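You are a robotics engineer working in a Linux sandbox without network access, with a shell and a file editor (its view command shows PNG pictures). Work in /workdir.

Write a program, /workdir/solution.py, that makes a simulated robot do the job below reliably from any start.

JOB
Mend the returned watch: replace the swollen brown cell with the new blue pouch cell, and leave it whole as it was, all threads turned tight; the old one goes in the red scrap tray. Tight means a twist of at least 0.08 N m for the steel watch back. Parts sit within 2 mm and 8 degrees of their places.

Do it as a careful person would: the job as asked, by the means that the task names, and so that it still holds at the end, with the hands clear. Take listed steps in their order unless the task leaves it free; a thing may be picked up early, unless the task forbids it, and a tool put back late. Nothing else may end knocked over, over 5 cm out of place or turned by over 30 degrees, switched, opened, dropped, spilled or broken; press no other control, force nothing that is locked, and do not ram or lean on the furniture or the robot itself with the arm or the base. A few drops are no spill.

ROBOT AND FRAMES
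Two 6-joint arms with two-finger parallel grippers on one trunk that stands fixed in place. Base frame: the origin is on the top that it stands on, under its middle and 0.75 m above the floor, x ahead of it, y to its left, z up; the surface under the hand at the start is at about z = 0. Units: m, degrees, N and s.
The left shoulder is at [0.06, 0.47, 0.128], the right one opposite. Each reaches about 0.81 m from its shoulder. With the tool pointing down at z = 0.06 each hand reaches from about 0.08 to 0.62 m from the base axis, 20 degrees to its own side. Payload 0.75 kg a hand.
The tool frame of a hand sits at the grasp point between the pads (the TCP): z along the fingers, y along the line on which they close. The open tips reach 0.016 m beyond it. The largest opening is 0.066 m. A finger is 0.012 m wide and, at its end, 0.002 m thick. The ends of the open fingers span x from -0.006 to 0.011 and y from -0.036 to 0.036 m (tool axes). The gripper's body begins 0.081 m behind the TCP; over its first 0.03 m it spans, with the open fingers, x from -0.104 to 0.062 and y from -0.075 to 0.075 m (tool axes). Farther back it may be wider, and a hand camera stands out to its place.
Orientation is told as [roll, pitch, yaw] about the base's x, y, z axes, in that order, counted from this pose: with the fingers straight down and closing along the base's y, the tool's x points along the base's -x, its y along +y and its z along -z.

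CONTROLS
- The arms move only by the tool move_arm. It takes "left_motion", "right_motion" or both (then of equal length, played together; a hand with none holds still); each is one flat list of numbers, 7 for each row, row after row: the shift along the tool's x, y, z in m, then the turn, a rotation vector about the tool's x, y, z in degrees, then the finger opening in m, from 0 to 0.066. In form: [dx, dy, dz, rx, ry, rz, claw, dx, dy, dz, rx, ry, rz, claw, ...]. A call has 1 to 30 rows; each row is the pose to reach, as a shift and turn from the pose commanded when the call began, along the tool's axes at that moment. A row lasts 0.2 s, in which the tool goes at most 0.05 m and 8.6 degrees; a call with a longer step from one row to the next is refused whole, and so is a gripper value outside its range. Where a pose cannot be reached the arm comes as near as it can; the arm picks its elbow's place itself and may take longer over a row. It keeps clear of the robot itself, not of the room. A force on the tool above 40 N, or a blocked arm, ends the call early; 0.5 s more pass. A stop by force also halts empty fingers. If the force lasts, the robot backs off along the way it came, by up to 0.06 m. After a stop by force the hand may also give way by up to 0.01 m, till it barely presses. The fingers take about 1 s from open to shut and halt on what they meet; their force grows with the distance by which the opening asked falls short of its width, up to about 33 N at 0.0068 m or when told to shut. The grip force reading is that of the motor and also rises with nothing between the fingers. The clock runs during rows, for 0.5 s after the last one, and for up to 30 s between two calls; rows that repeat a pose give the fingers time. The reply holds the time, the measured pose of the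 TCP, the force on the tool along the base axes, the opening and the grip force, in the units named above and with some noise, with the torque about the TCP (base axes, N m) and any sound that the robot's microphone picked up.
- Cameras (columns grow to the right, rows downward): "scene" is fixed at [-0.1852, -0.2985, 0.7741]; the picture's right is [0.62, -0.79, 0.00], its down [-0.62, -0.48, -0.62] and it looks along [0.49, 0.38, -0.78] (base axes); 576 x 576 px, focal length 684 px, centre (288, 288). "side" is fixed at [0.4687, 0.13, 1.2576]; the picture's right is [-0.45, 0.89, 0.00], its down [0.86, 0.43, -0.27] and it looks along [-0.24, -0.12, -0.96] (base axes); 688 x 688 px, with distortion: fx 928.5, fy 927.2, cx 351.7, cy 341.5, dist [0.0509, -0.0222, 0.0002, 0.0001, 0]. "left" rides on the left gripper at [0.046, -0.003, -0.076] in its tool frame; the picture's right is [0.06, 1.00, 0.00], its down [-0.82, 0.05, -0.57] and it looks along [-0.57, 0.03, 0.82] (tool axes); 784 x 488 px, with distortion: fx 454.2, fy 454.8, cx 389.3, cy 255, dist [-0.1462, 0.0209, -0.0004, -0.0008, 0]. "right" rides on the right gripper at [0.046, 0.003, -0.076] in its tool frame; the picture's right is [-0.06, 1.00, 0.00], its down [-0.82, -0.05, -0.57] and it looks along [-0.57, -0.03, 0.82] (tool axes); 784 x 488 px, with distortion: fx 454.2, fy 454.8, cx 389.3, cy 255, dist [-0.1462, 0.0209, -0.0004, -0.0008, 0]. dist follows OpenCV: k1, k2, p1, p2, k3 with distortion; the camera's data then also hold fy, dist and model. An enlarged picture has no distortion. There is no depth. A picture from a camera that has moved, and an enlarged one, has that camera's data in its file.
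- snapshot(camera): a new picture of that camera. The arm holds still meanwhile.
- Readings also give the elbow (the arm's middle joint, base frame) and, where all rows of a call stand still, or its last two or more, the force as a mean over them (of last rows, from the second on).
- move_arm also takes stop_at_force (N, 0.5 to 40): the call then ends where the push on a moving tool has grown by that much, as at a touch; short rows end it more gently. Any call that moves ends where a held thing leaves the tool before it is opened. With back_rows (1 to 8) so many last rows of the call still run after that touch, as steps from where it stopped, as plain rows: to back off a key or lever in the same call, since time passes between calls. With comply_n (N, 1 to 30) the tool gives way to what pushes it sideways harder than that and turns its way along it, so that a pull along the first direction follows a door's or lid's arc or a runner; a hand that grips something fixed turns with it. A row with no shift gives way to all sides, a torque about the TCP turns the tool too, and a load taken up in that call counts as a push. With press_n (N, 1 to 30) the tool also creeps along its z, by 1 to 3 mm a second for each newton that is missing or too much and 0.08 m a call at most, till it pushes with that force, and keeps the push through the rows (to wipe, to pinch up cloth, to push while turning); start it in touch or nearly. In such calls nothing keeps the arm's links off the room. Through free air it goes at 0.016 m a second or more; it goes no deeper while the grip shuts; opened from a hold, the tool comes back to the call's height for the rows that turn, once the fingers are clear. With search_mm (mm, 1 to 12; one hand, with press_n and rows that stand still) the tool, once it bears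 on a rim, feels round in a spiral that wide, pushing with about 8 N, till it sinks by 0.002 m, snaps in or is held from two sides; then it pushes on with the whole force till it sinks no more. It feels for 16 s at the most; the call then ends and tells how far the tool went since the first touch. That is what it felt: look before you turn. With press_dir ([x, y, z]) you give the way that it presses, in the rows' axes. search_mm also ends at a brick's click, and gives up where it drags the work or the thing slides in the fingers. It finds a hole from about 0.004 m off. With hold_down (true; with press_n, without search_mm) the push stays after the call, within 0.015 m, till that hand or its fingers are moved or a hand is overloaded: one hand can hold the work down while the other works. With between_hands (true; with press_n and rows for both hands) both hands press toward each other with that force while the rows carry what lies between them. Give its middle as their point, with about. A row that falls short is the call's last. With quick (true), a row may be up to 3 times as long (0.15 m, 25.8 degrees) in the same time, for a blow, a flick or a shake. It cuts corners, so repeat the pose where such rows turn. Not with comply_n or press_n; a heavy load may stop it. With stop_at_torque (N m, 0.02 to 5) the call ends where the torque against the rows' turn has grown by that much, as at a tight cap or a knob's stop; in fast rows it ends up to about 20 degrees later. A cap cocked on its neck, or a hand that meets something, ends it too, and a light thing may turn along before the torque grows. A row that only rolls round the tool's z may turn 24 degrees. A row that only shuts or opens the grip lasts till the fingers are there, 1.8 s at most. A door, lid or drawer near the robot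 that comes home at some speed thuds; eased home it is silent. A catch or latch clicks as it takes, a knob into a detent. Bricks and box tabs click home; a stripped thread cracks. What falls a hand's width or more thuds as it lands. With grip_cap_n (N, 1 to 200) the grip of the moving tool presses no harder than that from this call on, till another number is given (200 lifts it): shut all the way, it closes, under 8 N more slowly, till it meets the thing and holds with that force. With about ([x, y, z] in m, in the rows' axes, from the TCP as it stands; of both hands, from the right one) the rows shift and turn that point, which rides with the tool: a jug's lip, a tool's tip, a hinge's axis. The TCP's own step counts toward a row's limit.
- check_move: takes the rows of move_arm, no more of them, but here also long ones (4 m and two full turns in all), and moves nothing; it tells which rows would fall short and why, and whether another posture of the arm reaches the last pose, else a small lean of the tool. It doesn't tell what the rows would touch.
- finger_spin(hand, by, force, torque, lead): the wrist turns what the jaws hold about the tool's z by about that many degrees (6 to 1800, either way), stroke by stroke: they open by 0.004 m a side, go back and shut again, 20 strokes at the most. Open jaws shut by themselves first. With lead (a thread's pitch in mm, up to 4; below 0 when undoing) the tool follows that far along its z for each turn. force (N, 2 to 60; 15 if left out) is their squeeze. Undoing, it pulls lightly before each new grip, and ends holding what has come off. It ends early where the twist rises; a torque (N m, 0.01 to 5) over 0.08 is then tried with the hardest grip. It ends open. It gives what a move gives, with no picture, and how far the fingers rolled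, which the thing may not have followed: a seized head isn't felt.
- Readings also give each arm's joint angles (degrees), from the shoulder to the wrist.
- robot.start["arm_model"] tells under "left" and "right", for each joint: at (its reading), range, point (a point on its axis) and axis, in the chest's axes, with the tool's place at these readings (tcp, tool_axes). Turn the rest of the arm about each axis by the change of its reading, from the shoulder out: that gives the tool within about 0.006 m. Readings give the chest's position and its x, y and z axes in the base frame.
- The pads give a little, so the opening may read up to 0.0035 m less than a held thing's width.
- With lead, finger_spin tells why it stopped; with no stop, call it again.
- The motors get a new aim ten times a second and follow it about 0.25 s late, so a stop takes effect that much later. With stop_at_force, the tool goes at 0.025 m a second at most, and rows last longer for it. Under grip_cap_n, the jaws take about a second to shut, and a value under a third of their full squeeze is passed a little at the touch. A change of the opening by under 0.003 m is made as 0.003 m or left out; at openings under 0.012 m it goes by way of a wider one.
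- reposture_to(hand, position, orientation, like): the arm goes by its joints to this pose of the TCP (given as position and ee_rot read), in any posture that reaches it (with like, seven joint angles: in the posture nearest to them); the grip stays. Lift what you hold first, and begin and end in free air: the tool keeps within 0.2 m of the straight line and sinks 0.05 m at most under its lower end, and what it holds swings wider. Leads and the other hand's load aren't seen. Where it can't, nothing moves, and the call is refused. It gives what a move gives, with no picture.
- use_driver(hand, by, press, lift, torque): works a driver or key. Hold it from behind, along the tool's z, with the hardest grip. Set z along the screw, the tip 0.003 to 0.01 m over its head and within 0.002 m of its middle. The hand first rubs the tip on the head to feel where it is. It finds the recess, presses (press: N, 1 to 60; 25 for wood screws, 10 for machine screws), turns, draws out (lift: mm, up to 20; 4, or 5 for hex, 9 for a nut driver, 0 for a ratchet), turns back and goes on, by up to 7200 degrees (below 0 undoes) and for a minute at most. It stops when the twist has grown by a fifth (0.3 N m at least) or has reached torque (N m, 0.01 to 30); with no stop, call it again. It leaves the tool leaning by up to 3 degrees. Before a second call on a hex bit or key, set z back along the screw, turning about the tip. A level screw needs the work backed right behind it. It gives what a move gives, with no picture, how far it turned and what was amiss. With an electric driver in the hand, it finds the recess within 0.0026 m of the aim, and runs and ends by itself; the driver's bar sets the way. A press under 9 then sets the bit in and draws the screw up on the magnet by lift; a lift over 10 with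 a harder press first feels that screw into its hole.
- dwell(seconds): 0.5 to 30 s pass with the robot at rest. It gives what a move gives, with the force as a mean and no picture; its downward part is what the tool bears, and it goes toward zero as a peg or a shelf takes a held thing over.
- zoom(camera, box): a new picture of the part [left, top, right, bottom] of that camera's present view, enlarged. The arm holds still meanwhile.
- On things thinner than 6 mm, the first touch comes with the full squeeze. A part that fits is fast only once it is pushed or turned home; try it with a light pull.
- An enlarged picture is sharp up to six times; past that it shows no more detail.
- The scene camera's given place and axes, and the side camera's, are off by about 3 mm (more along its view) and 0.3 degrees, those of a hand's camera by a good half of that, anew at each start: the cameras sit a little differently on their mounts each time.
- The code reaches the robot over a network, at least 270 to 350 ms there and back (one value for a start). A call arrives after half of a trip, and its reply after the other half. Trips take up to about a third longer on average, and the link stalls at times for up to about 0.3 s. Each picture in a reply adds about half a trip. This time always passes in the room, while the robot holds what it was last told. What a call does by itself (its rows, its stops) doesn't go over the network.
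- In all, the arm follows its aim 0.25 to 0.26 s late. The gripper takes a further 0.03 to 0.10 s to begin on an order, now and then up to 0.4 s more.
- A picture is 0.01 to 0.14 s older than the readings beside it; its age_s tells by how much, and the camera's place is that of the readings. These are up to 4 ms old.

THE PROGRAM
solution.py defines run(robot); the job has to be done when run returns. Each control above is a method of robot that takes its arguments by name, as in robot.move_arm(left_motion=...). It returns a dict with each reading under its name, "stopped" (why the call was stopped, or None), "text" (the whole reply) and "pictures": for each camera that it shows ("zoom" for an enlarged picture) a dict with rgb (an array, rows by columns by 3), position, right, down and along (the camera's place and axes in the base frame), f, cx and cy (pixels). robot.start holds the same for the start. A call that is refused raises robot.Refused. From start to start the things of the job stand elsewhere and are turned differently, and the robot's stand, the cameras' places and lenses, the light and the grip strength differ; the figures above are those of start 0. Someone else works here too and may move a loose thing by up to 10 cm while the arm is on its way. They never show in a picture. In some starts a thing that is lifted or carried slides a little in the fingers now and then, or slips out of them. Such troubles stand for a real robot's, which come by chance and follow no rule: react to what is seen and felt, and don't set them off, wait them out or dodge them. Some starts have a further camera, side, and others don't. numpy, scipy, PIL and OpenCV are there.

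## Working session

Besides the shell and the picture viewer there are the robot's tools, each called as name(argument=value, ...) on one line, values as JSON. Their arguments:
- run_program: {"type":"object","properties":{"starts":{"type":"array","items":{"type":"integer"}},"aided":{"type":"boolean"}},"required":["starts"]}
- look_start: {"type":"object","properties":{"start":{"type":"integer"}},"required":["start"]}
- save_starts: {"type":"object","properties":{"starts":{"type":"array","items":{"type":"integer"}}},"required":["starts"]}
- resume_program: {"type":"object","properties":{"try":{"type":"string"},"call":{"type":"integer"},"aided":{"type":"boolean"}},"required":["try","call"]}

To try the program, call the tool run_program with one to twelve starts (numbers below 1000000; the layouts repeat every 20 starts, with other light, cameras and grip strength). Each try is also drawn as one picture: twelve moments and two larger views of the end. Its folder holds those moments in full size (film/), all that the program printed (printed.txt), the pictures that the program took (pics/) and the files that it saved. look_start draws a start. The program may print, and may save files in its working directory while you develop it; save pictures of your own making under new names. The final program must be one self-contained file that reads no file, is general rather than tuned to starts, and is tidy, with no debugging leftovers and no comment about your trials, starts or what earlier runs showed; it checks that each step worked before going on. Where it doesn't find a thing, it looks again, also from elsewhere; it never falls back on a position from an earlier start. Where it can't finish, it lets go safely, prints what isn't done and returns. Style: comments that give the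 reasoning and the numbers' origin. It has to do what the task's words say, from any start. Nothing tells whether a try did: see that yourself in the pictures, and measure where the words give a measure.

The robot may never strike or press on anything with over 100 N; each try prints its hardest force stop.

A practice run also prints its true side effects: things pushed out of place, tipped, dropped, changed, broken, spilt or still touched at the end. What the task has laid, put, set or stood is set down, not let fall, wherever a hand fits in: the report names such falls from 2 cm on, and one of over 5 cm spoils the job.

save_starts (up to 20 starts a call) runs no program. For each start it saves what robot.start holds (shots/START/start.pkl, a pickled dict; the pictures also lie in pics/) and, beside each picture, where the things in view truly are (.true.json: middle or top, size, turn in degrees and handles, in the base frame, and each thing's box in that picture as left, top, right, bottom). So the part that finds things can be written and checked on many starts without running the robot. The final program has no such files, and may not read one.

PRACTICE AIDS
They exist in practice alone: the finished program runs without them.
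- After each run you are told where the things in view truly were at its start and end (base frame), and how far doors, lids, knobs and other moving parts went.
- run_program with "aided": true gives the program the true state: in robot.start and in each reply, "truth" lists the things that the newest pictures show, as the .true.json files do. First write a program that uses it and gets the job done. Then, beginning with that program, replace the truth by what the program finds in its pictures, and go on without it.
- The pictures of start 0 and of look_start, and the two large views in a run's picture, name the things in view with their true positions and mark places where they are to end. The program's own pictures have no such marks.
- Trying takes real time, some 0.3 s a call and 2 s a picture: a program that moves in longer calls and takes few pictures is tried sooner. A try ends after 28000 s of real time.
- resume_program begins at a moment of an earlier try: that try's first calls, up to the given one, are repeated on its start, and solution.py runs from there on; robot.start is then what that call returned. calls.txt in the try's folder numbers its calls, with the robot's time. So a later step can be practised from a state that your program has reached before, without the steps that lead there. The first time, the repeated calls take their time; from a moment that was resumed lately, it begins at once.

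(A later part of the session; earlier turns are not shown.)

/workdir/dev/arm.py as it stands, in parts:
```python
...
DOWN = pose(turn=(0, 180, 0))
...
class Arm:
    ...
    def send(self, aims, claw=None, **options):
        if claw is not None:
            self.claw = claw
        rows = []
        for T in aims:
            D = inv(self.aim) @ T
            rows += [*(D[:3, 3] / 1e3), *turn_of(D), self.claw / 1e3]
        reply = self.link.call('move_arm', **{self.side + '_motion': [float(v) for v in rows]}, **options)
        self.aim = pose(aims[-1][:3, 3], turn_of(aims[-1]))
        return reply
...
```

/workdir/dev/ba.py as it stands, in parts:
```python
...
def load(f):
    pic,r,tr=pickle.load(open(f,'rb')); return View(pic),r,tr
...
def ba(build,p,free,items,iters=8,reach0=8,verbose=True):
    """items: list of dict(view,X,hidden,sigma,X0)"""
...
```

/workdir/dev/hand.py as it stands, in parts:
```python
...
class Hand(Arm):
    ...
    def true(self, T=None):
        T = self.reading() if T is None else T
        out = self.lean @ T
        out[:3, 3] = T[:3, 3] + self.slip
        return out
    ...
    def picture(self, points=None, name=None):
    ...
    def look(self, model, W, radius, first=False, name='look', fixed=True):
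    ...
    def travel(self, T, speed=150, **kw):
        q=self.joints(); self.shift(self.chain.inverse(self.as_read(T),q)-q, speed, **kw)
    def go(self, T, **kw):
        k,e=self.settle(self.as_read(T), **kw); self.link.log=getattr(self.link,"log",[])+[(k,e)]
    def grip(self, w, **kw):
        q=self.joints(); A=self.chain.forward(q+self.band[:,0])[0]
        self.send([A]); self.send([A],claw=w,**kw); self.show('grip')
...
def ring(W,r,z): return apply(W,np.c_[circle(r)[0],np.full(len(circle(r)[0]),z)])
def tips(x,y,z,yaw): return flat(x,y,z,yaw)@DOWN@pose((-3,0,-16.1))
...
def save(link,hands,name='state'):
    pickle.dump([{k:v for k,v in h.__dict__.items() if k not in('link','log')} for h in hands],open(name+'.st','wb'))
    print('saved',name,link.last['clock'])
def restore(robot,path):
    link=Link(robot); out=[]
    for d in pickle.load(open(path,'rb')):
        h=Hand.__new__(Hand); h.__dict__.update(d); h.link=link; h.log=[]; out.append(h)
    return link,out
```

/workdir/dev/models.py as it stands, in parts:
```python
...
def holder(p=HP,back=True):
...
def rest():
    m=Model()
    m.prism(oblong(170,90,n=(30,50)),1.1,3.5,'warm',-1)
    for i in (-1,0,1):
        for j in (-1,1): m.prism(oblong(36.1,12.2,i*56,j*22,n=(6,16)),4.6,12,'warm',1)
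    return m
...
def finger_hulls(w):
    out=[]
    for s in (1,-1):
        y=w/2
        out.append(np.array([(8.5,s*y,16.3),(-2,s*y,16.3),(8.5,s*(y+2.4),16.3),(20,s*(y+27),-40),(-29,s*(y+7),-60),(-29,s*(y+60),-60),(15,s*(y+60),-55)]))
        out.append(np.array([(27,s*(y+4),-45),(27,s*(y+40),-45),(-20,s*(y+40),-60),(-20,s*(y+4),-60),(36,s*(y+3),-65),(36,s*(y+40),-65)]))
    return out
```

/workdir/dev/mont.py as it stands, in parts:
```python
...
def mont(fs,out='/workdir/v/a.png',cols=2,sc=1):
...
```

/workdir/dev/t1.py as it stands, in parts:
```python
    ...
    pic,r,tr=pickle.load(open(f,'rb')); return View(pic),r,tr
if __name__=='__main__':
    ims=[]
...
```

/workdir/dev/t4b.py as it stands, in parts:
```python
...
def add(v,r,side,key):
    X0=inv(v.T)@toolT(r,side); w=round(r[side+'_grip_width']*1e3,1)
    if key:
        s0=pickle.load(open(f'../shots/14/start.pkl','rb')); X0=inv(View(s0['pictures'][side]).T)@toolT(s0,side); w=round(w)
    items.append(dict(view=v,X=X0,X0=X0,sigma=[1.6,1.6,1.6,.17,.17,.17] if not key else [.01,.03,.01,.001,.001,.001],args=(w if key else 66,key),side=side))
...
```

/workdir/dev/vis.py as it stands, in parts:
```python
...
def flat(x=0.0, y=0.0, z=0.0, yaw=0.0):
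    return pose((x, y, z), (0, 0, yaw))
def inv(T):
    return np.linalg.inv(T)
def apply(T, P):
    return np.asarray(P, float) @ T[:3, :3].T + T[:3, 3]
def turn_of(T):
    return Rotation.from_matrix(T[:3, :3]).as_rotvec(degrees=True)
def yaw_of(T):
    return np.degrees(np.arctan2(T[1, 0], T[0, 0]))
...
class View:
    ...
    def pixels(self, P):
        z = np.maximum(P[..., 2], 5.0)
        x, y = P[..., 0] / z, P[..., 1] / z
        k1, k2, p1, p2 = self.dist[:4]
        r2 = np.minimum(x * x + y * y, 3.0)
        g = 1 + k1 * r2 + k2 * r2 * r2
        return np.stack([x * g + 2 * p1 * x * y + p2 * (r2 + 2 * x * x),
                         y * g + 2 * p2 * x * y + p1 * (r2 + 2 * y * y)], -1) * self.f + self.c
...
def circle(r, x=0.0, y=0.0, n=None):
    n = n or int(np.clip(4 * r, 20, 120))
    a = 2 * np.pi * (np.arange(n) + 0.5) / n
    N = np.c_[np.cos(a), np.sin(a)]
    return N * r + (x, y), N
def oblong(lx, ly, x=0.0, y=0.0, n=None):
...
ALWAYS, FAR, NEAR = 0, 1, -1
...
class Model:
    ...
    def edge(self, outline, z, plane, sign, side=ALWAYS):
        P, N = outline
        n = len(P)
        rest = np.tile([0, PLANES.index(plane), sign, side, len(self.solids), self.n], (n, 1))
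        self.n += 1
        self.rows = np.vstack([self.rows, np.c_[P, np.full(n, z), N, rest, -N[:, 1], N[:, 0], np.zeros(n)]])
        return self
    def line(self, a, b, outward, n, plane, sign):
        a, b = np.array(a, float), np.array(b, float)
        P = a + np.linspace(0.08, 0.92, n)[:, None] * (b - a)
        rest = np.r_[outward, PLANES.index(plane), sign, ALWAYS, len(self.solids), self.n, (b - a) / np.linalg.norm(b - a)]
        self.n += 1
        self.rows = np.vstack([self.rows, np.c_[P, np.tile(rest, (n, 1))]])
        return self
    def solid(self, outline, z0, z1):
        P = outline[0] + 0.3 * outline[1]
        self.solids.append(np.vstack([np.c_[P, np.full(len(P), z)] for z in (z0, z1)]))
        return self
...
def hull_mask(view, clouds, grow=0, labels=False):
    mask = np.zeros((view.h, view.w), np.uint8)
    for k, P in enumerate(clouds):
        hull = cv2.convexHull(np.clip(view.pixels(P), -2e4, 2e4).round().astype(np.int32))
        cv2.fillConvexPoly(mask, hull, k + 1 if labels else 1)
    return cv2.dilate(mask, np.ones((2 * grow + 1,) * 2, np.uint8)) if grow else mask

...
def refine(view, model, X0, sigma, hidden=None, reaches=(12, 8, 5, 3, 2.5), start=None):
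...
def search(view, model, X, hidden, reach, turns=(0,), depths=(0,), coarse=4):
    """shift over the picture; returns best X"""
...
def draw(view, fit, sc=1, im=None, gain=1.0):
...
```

View /workdir/v/a.png

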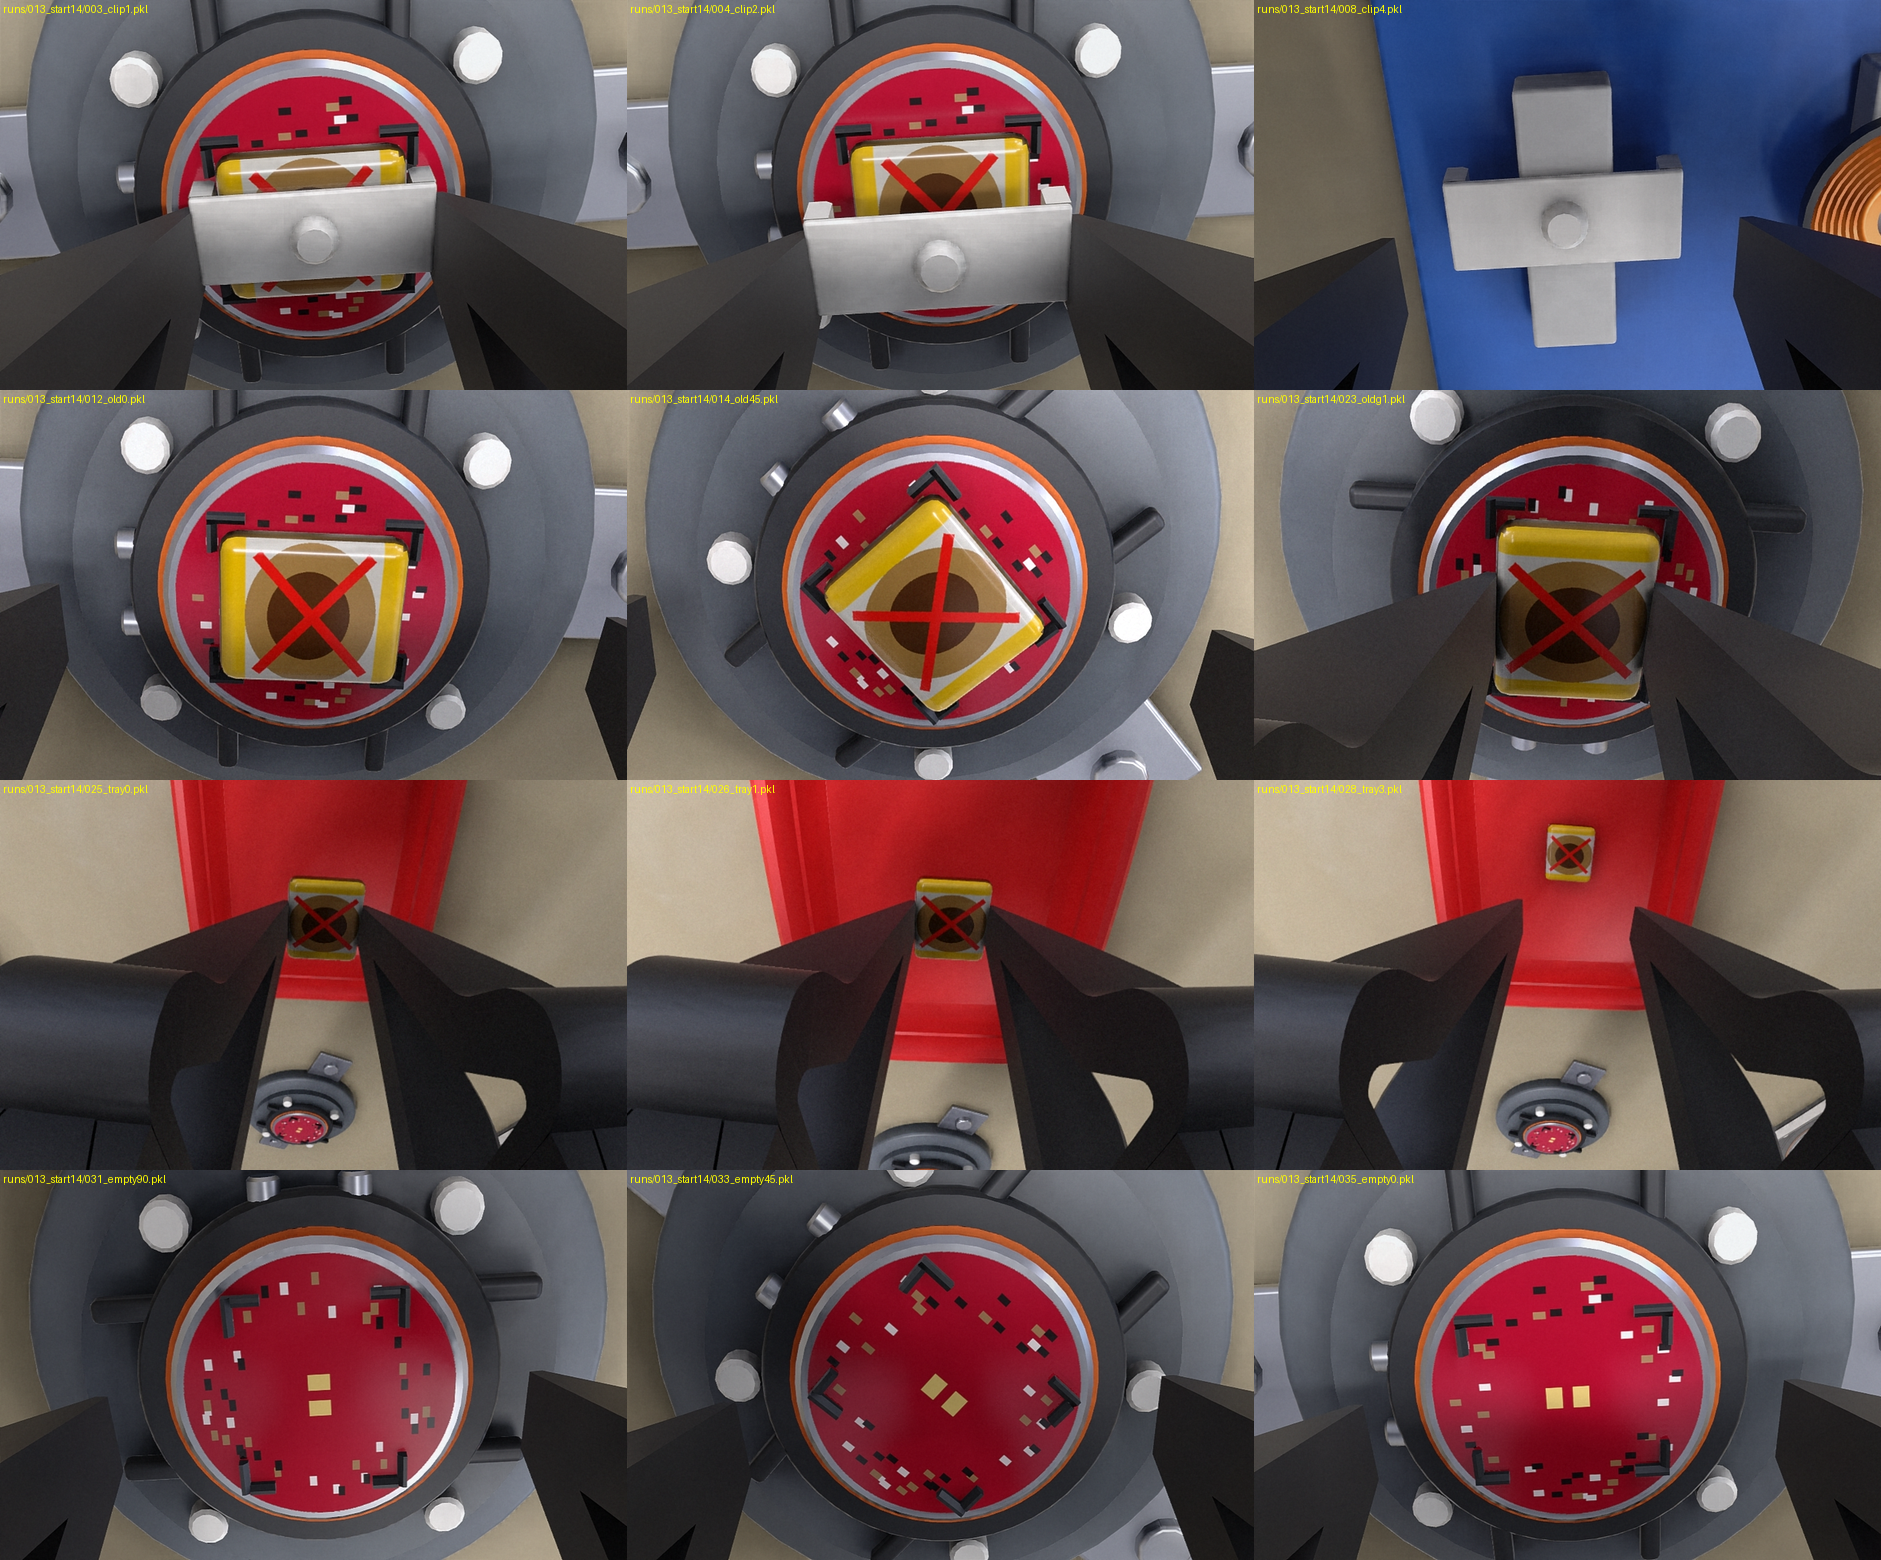

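```bash
cd /workdir; cat dev/ba.py dev/ortho.py; cat dev/t5.py | head -30; ls runs/013_start14/*.pkl | xargs -n1 basename | tr '\n' ' '; ls runs/012_start14/*.pkl | xargs -n1 basename | tr '\n' ' '
```

```text
import sys,pickle,glob,time; sys.path.insert(0,'/workdir/dev')
from vis import *; from mont import mont; from lib0 import ori
def toolT(r,side): 
    T=np.eye(4); T[:3,:3]=ori(r[side+'_ee_rot']); T[:3,3]=np.array(r[side+'_position'])*1e3; return T
def load(f):
    pic,r,tr=pickle.load(open(f,'rb')); return View(pic),r,tr
def tpose(tr,name):
    t=[t for t in tr if name in t['name'] and 'centre' in t][0]
    return flat(t['centre'][0]*1e3,t['centre'][1]*1e3,0,t['yaw'])
def ba(build,p,free,items,iters=8,reach0=8,verbose=True):
    """items: list of dict(view,X,hidden,sigma,X0)"""
    p=dict(p)
    for it in range(iters):
        cache={}
        reach=max(3,reach0*0.75**it)
        A=np.eye(len(free))/3**2; b=np.zeros(len(free)); shares=[]
        for o in items:
            a=o.get('args',())
            if a not in cache: cache[a]=(build(p,*a),[build({**p,k:p[k]+0.02},*a) for k in free])
            m,ms=cache[a]
            v=o['view']; fit=refine(v,m,o['X0'],o['sigma'],o.get('hidden'),(reach*1.3,reach),start=o['X']); o['X']=X=fit.X; o['fit']=fit
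            shares.append(fit.share)
            if not hasattr(fit,'dbg'): continue
            rows,goal,n,good,res,trust,idx=fit.dbg; P=rows[:,:3]; now=v.pixels(apply(X,P))
            J=np.stack([((v.pixels(apply(X@pose(d[:3],d[3:]),P))-now)*n).sum(1)/0.01 for d in 0.01*np.eye(6)],1)
            G=np.stack([((v.pixels(apply(X,mm.rows[idx,:3]))-now)*n).sum(1)/0.02 for mm in ms],1)
            w=trust/(1+(res/(reach/2.5))**2)**2/4
            H=J.T@(J*w[:,None])+np.diag(np.array(o['sigma'],float)**-2); B=J.T@(G*w[:,None])
            D=inv(o['X0'])@X; g=J.T@(w*res)-np.r_[D[:3,3],turn_of(D)]/np.array(o['sigma'],float)**2
            A+=G.T@(G*w[:,None])-B.T@np.linalg.solve(H,B); b+=G.T@(w*res)-B.T@np.linalg.solve(H,g)
        d=np.linalg.solve(A,b)
        for k,x in zip(free,d): p[k]+=x
    sd=np.sqrt(np.diag(np.linalg.inv(A)))
    if verbose: print('share %.2f min %.2f'%(np.mean(shares),np.min(shares)),', '.join('%s=%.2f(%.2f)'%(k,p[k],s) for k,s in zip(free,sd)))
    return p
import sys; sys.path.insert(0,'/workdir/dev')
from lib0 import *; import cv2
def ortho(pic,c,z,yaw,hx,hy,res,grid=0.005,gain=1):
    xs=np.arange(-hx,hx,res); ys=np.arange(hy,-hy,-res); X,Y=np.meshgrid(xs,ys)
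    a=np.radians(yaw); P=np.c_[c[0]+np.cos(a)*X.ravel()-np.sin(a)*Y.ravel(),c[1]+np.sin(a)*X.ravel()+np.cos(a)*Y.ravel(),np.full(X.size,z)]
    u=proj(pic,P).astype(np.float32).reshape(*X.shape,2)-0.5
    im=cv2.remap(pic['rgb'],u[...,0],u[...,1],cv2.INTER_CUBIC); im=np.clip(im*float(gain),0,255).astype(np.uint8)
    ov=im.copy()
    for k in range(-int(hx/grid),int(hx/grid)+1):
        x=int(round((k*grid+hx)/res)); cv2.line(ov,(x,0),(x,9999),(0,255,0))
        if k%2==0: cv2.putText(im,'%g'%round(k*grid*1e3,1),(x+1,12),0,0.4,(255,255,0))
    for k in range(-int(hy/grid),int(hy/grid)+1):
        y=int(round((hy-k*grid)/res)); cv2.line(ov,(0,y),(9999,y),(0,255,0))
        if k%2==0: cv2.putText(im,'%g'%round(k*grid*1e3,1),(1,y-2),0,0.4,(255,255,0))
    return np.where((ov!=im).any(2,keepdims=True)&(ov[...,1:2]==255),(im*0.75+ov*0.25),im).astype(np.uint8)
from ba import *; from models import *; from arm import Chain, gap, JOINTS
np.set_printoptions(precision=2,suppress=True,linewidth=150)
def rest(p):
    m=Model()
    m.prism(oblong(p['lx'],p['ly'],n=(30,40)),p['z0'],p['z1'],'warm',-1)
    for i in (-1,0,1):
        for j in (-1,1): m.prism(oblong(p['rx'],p['ry'],i*p['px'],j*p['py'],n=(6,14)),p['r0'],p['r1'],'warm',1)
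    cx,cy=-p['px']+p['cx'],-p['py']+p['cy']
    m.solid(oblong(24,20,cx,cy),12,17).edge(oblong(p['bx'],p['by'],cx,cy,n=(14,12)),p['cz'],'warm',-1)
    P,N=oblong(p['yx'],18,cx,cy,n=(14,4)); k=N[:,0]!=0
    m.edge((P[k],N[k]),p['cz'],'warm',-1)
    return m
P0=dict(lx=170,ly=90,z0=0,z1=3,rx=36,ry=12,px=56,py=22,r0=3,r1=12,cx=0,cy=-1,bx=14.4,by=17,cz=17,yx=17)
items=[]
fs=sorted(glob.glob('../runs/007_start14/z[rc]*.pkl'))+['../runs/007_start14/r_side.pkl','../runs/007_start14/r_scene.pkl']
for f in fs:
    v,r,tr=load(f); W=tpose(tr,'rest'); X0=inv(v.T)@W
    X=search(v,rest(P0),X0,None,120,(-4,0,4),(-10,0,10))
    items.append(dict(view=v,X=X,X0=X0,r=r,W=W,sigma=[5,5,4,.3,.3,.3] if '_s' in f[-10:] else [15]*3+[5]*3))
p=ba(rest,P0,[k for k in P0 if k not in('px','r1')],items,12,12)
mont([draw(o['view'],o['fit'],gain=1.4) for o in items[:4]])
s0=pickle.load(open(f'../shots/14/start.pkl','rb')); K=Chain(s0['arm_model']['right'],s0['chest position'])
M0=inv(toolT(s0,'right'))@View(s0['pictures']['right']).T; M=inv(pose((2.32,1.75,-2.59)))@M0
for f in sorted(glob.glob('../runs/007_start14/zw*.pkl')):
    v,r,tr=load(f); W=tpose(tr,'case'); X0=inv(v.T)@W; m=holder()
    items.append(dict(view=v,r=r,W=W,X=refine(v,m,search(v,m,X0,None,120,(-4,0,4),(-10,0,10)),[15]*3+[5]*3).X))
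for o in items[:8]+items[10:]:
    Tt=o['W']@inv(o['X'])@inv(M); Tr=o['view'].T@inv(M0); q=np.array(o['r']['right_joint angles'])[JOINTS]
    print(q.round(0),gap(Tr,Tt),K.inverse(Tt,q)-K.inverse(Tr,q))
001_look.pkl 002_clip0.pkl 003_clip1.pkl 004_clip2.pkl 005_look.pkl 006_look.pkl 007_clip3.pkl 008_clip4.pkl 009_cal.pkl 010_look.pkl 011_look.pkl 012_old0.pkl 013_look.pkl 014_old45.pkl 015_look.pkl 016_old90.pkl 017_look.pkl 018_old-45.pkl 019_look.pkl 020_old-90.pkl 021_look.pkl 022_oldg0.pkl 023_oldg1.pkl 024_oldg2.pkl 025_tray0.pkl 026_tray1.pkl 027_tray2.pkl 028_tray3.pkl 029_look.pkl 030_look.pkl 031_empty90.pkl 032_look.pkl 033_empty45.pkl 034_look.pkl 035_empty0.pkl 036_look.pkl 037_empty-45.pkl 038_look.pkl 039_empty-90.pkl 001_cal.pkl 002_look.pkl 003_look.pkl 004_look.pkl 005_look.pkl 006_look.pkl 007_look.pkl 008_look.pkl 009_look.pkl 010_coil0.pkl 011_coil1.pkl 012_coil2.pkl 013_look.pkl 014_look.pkl 015_coil3.pkl 016_coil4.pkl 017_look.pkl 018_look.pkl 019_in90.pkl 020_look.pkl 021_in45.pkl 022_look.pkl 023_in0.pkl 024_look.pkl 025_in-45.pkl 026_look.pkl 027_in-90.pkl open_scene.pkl open_side.pkl 
```

```bash
cd /workdir/dev; cat > ortho2.py <<'E'
from ba import *
def ortho(f,W,z,h=22,res=0.06,grid=2,gain=1.3,X=None):
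    v,r,tr=load(f); X=inv(r['cam'])@W if X is None else X
    xs=np.arange(-h,h,res); A,B=np.meshgrid(xs,-xs)
    u=v.pixels(apply(X,np.c_[A.ravel(),B.ravel(),np.full(A.size,z)])).astype(np.float32).reshape(*A.shape,2)
    im=np.clip(cv2.remap(v.rgb,u[...,0],u[...,1],cv2.INTER_CUBIC)*float(gain),0,255).astype(np.uint8); ov=im.copy()
    for k in range(-int(h/grid),int(h/grid)+1):
        x=int(round((k*grid+h)/res)); cv2.line(ov,(x,0),(x,9999),(0,255,0)); cv2.line(ov,(0,x),(9999,x),(0,255,0))
        if k%2==0: cv2.putText(im,'%g'%(k*grid),(x+1,12),0,0.4,(255,255,0)); cv2.putText(im,'%g'%(-k*grid),(1,x-2),0,0.4,(255,255,0))
    return (im*0.85+ov*0.15).astype(np.uint8)
if __name__=='__main__':
    W=flat(270,-20,0,-90); g=lambda r,n: glob.glob('../runs/%s_start14/*%s.pkl'%(r,n))[0]
    mont([ortho(g('013','empty0'),W,21.3),ortho(g('013','empty90'),W,21.3),ortho(g('013','old0'),W,26.4),ortho(g('012','_in0'),W,27.7)])
E
python3 ortho2.py
```

```text
(no output)
```

View /workdir/v/a.png

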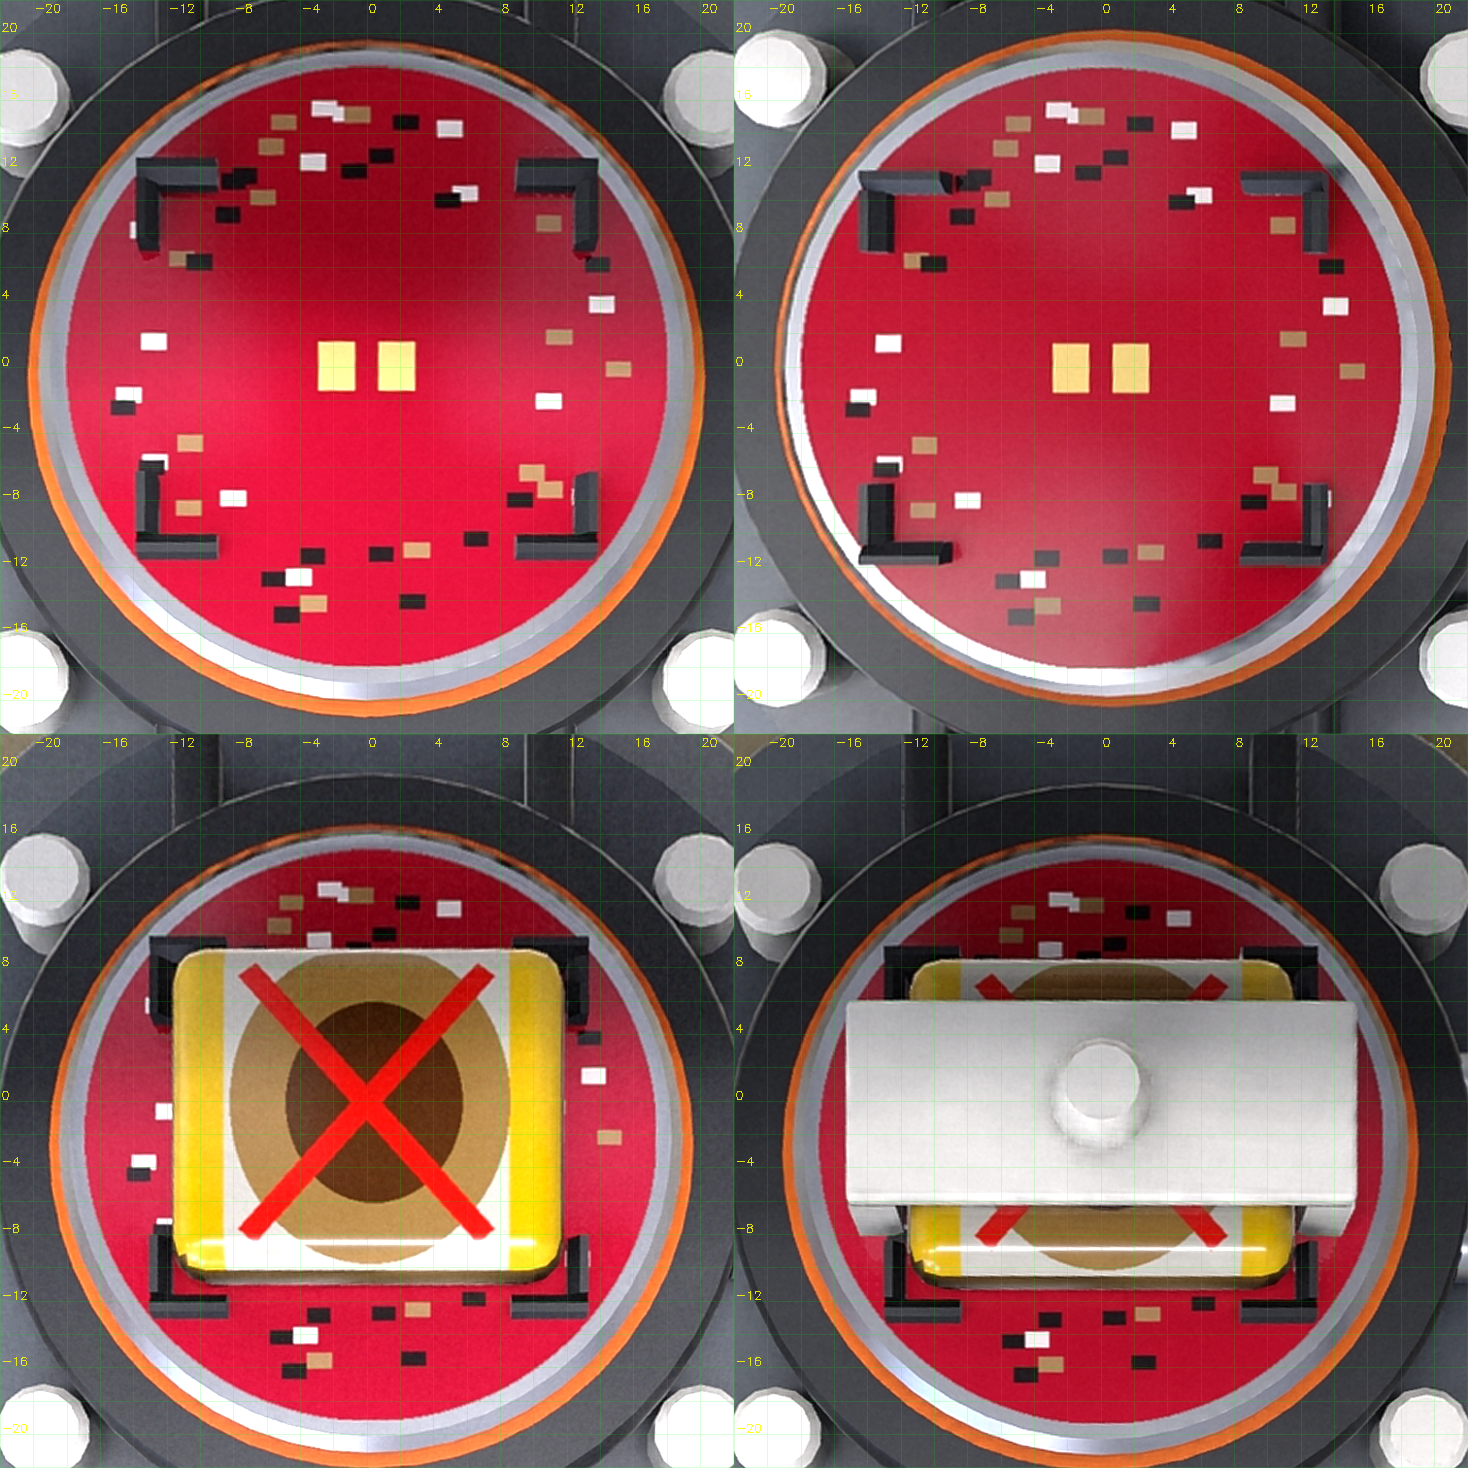

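```bash
cd /workdir/dev; cat > t6.py <<'E'
from ba import *; from models import *
np.set_printoptions(precision=2,suppress=True,linewidth=150)
def ends(lx,ly,n):
    P,N=oblong(lx,ly,n=(n,4)); k=N[:,0]!=0; return P[k],N[k]
def build(p,kind):
    m=holder({**HP,**p},back=False)
    m.edge(circle(p['gr'],n=80),p['gz'],'warm',1,NEAR)
    m.solid(circle(19),20,21).edge(circle(p['br'],n=100),p['bz'],'red',1)
    for s in (1,-1):
        for t in (1,-1): m.solid(oblong(5,5,s*11.5,t*9.5),21,23.3)
    if kind=='empty':
        for s in (1,-1): m.edge(oblong(p['padx'],p['pady'],s*p['padc'],n=(4,4)),p['padz'],'red',-1)
        return m
    m.solid(oblong(24,20),21.3,26)
    if kind=='old':
        P,N=circle(1,n=40); k=np.abs(np.abs(P[:,0])-np.abs(P[:,1]))>0.35
        m.edge(((P*(p['ex'],p['ey']))[k],N[k]),p['cz'],'light',-1)
        m.edge(ends(p['yx'],16,14),p['cz'],'yellow',-1)
        return m
    m.solid(oblong(30.6,12),21.3,27.6)
    if kind=='clip':
        o=oblong(p['lx'],p['ly'],n=(14,30))
        m.edge(o,p['lz'],'light',1,FAR).edge(o,p['lz0'],'light',0,NEAR).edge(circle(p['pegr'],n=20),p['pegz'],'light',0)
        return m
    m.solid(circle(12.8),27.6,30).edge(circle(p['cr'],n=70),p['coz'],'warm',1).edge(circle(p['hr'],n=24),p['coz'],'warm',-1,FAR).edge(circle(p['fr'],n=70),p['fz'],'light',-1,FAR).edge(circle(p['fr'],n=70),p['fz0'],'light',-1,NEAR)
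    return m
P0=dict(gr=20.6,gz=19.5,br=18,bz=21.3,padx=2.2,pady=3,padc=1.8,padz=21.3,ex=5.3,ey=6,cz=26.4,yx=17.1,lx=30.6,ly=12,lz=27.7,lz0=27.5,pegr=2.2,pegz=30,cr=11.7,coz=30,hr=3.3,fr=12.75,fz=29.5,fz0=28)
W=flat(270,-20,0,-90); items=[]
for pat,kind in (('013*/*empty*','empty'),('013*/*old[-049]*','old'),('012*/*_in*','clip'),('011*/*_in*','coil')):
    for f in sorted(glob.glob('../runs/'+pat+'.pkl')):
        for g in (f,glob.glob(f[:20]+'%03d_*.pkl'%(int(f[20:23])-1))[0]):
            v,r,tr=load(g); X0=inv(r['cam'])@W
            hid=hull_mask(v,[apply(inv(r['mount']),h) for h in finger_hulls(1e3*r[r['side']+'_grip_width'])],3)
            items.append(dict(view=v,X=X0,X0=X0,sigma=[2]*3+[1]*3,args=(kind,),hidden=hid,f=g))
p=ba(build,P0,list(P0),items,8,8)
mont([draw(items[k]['view'],items[k]['fit'],gain=1.3) for k in (0,10,20,22,30,34)])
E
python3 t6.py
```

```text
share 0.82 min 0.75 gr=20.76(0.02), gz=19.73(0.13), br=17.96(0.01), bz=21.43(0.03), padx=2.35(0.04), pady=3.11(0.04), padc=1.80(0.02), padz=21.49(0.07), ex=5.77(0.04), ey=6.03(0.04), cz=26.35(0.06), yx=17.28(0.03), lx=30.59(0.05), ly=12.06(0.04), lz=27.85(0.07), lz0=27.42(0.11), pegr=2.19(0.02), pegz=30.50(0.09), cr=12.03(0.01), coz=30.63(0.05), hr=3.50(0.03), fr=12.96(0.03), fz=30.69(0.07), fz0=28.03(0.13)
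```

View /workdir/v/a.png

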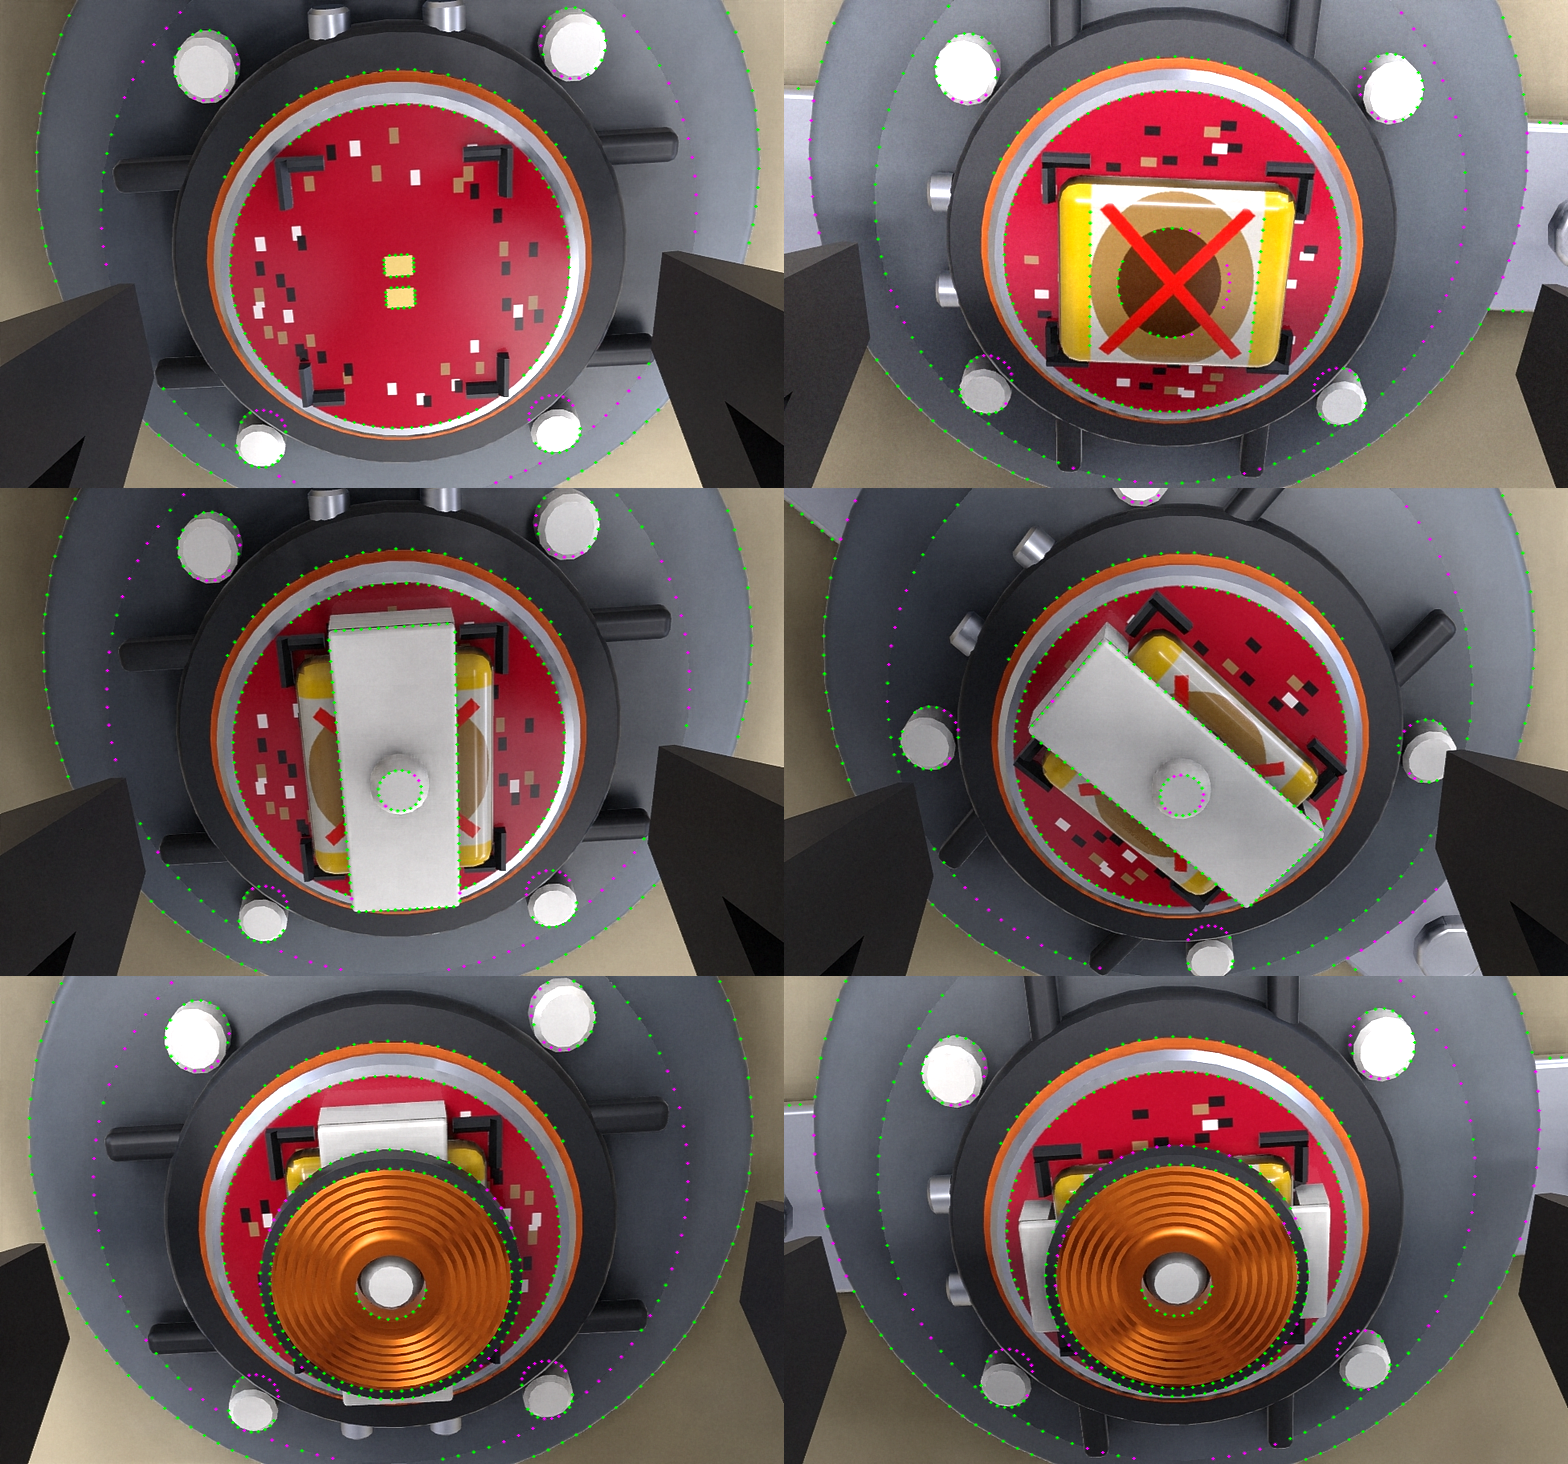

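```bash
cd /workdir; cat >> dev/models.py <<'E'
def ends(lx,ly,n):
    P,N=oblong(lx,ly,n=(n,4)); k=N[:,0]!=0; return P[k],N[k]
def opened():
    m=holder(back=False); m.edge(circle(20.76,n=80),19.73,'warm',1,NEAR)
    m.solid(circle(19),20,21).edge(circle(17.96,n=100),21.43,'red',1)
    for s in (1,-1):
        for t in (1,-1): m.solid(oblong(5,5,s*11.5,t*9.5),21,23.3)
    return m
def cell(): return Model().solid(oblong(24,20),0,5).edge(oblong(14.24,16.62,n=(20,18)),5,'warm',-1).edge(ends(17.3,16,18),5,'warm',-1)
def clip(): return Model().solid(oblong(30.6,12),0,6.4).edge(oblong(30.6,12.06,n=(14,30)),6.42,'light',0,FAR).edge(oblong(30.6,12.06,n=(14,30)),6.0,'light',0,NEAR).edge(circle(2.19,n=20),9.07,'light',0)
def coil(): return Model().solid(circle(12.9),0,2.7).edge(circle(12.03,n=70),2.7,'warm',1).edge(circle(3.5,n=24),2.7,'warm',-1,FAR)
def back(): return Model().solid(circle(23),0,12.5).edge(circle(13.43,n=70),13.3,'light',-1)
E
cat >> dev/hand.py <<'E'
def see(h,model,P,r,first=True,round_=False,name='part'):
    view=h.picture(ring(P,r,3),name); C=h.true(view.read)@h.mount; X0=inv(C)@P
    X=search(view,model,X0,view.hidden,100,(-6,0,6),(-2,0,2)) if first else X0
    fit=refine(view,model,X0,[3,3,3,3,3,.01 if round_ else 6],view.hidden,start=X)
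    T=C@fit.X; print('  ',name,'%.2f'%fit.share,T[:3,3],turn_of(T)); return T, inv(h.true(view.read))@T
E
cat > solution.py <<'E'
import sys,pickle; sys.path.insert(0,'/workdir/dev')
from hand import *
def run(robot):
    link,(R,L)=restore(robot,'/workdir/runs/013_start14/state.st')
    W=flat(270,-20,0,-90); w=W[:2,3]; rest_=flat(149,-238,0,-98)
    for name,model,P,rel,z,op,seat,rd in (('blue',cell(),rest_@flat(-56,-22,12),180,1.3,28,21.43,0),('clip',clip(),rest_@flat(0,22,7,90),90,3,40,21.43,0),('coil',coil(),rest_@flat(0,-22,12),180,-.7,36,27.9,1)):
        R.grip(op); G=tips(0,0,z,rel)
        R.travel(tips(*w,60,yaw_of(R.true()@DOWN))); R.travel(flat(0,0,45)@P@G); R.look(rest(),rest_,90,True)
        R.go(flat(0,0,12)@P@G); R.look(rest(),rest_,90); Q,_=see(R,model,P,22,True,rd,name)
        P=flat(*Q[:2,3],P[2,3],yaw_of(Q)); R.go(P@G); R.grip(0,grip_cap_n=8)
        R.travel(flat(0,0,45)@P@G,40); S=W@flat(0,0,seat)
        R.travel(flat(0,0,35)@S@G); R.look(opened(),W,70,True); I=inv(G)
        for up in (10,4):
            R.go(flat(0,0,up)@S@inv(I)); R.look(opened(),W,45); _,I=see(R,model,R.true()@I,22,True,rd,name)
        R.go(flat(0,0,4)@S@inv(I)); R.go(flat(0,0,0.3)@S@inv(I),tries=3); R.look(opened(),W,45); see(R,model,R.true()@I,22,True,rd,name); print(tr(link.last,name))
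        R.grip(op); R.travel(flat(0,0,10)@R.true(),20); R.look(opened(),W,45); see(R,model,S,22,True,rd,name); print(tr(link.last,name))
    R.grip(60); P=rest_@flat(56,0,12); G=flat(0,0,22,90)@DOWN
    R.travel(tips(*w,60,0)); R.travel(flat(0,0,45)@P@G); R.look(rest(),rest_,90,True)
    R.go(flat(0,0,15)@P@G); R.look(rest(),rest_,90); Q,_=see(R,back(),P,32,True,1,'back')
    P=flat(*Q[:2,3],P[2,3],yaw_of(P)); R.go(P@G); R.grip(0,grip_cap_n=12)
    R.travel(flat(0,0,45)@P@G,40); S=W@flat(0,0,21,110)
    R.travel(flat(0,0,35)@S@G); R.look(opened(),W,70,True); I=inv(G)
    for up in (14,6):
        R.go(flat(0,0,up)@S@inv(I)); R.look(holder(back=False),W,60); _,I=see(R,back(),R.true()@I,32,True,1,'back')
    R.go(flat(0,0,4)@S@inv(I)); R.I=I
    print(link.log); save(link,[R,L])
E
sed -i 's/^    print(link.log); /    print([k for k,e in link.log]); /' solution.py
```

```text
(no output)
```

resume_program(try="013_start14", call=388, aided=true)

```text
start 14: the program crashed; ended at 614 s after 4 calls; force stops 0; side effects: none; picture: runs/014_start14/film.png
truly, at the start (base frame, m): blue pouch cell middle [0.134, -0.18, 0.015], turned -98.0 degrees; round watch case middle [0.27, -0.02, 0.019], turned -90.0 degrees; steel watch back middle [0.27, -0.02, 0.026], turned -90.0 degrees; red scrap tray top [0.2, 0.158, 0.004], turned -68.0 degrees; red scrap tray middle [0.2, 0.158, 0.013], turned -68.0 degrees; repair leaflet middle [0.517, -0.111, 0.133], turned -101.0 degrees; small blue parts rest middle [0.149, -0.238, 0.006], turned -98.0 degrees
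truly, at the end (base frame, m): blue pouch cell middle [0.135, -0.18, 0.015], turned -98.0 degrees; copper charging coil middle [0.128, -0.235, 0.013], turned -98.0 degrees; round watch case middle [0.27, -0.02, 0.019], turned -90.0 degrees; white cell clip middle [0.171, -0.243, 0.011], turned -8.0 degrees; steel watch back middle [0.141, -0.293, 0.019], turned 51.0 degrees; swollen brown cell middle [0.201, 0.159, 0.007], turned -70.0 degrees; red scrap tray top [0.2, 0.158, 0.004], turned -68.0 degrees; red scrap tray middle [0.2, 0.158, 0.013], turned -68.0 degrees; repair leaflet middle [0.517, -0.111, 0.133], turned -101.0 degrees; small blue parts rest middle [0.149, -0.238, 0.006], turned -98.0 degrees
grip t 612.4 [269.87 -22.73  50.48] [  0.22   0.04 -89.71] F [-1.9, -2.6, -2.3] [0.21, -0.13, -0.01] w 29.6 0.0 None
Traceback (most recent call last):
  File "solution.py", line 8, in run
    R.travel(tips(*w,60,yaw_of(R.true()@DOWN))); R.travel(flat(0,0,45)@P@G); R.look(rest(),rest_,90,True)
                                                 ~~~~~~~~^^^^^^^^^^^^^^^^^^
  File "/workdir/dev/hand.py", line 58, in travel
    q=self.joints(); self.shift(self.chain.inverse(self.as_read(T),q)-q, speed, **kw)
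                     ~~~~~~~~~~^^^^^^^^^^^^^^^^^^^^^^^^^^^^^^^^^^^^^^^^^^^^^^^^^^^^^^
  File "/workdir/dev/arm.py", line 93, in shift
    self.send(aims + aims[-1:] * hold, **options)
    ~~~~~~~~~^^^^^^^^^^^^^^^^^^^^^^^^^^^^^^^^^^^^
  File "/workdir/dev/arm.py", line 66, in send
    reply = self.link.call('move_arm', **{self.side + '_motion': [float(v) for v in rows]}, **options)
  File "/workdir/dev/arm.py", line 125, in call
    reply = getattr(self.robot, name)(**args)
Refused: motion must be a list of 7 to 210 entries
```

```bash
cd /workdir; python3 - <<'E'
s=open('dev/arm.py').read()
s=s.replace("""        rows = []
        for T in aims:""","""        while len(aims) > 30:
            self.send(aims[:25], **options); aims = aims[25:]
        rows = []
        for T in aims:""")
open('dev/arm.py','w').write(s)
E
```

```text
(no output)
```

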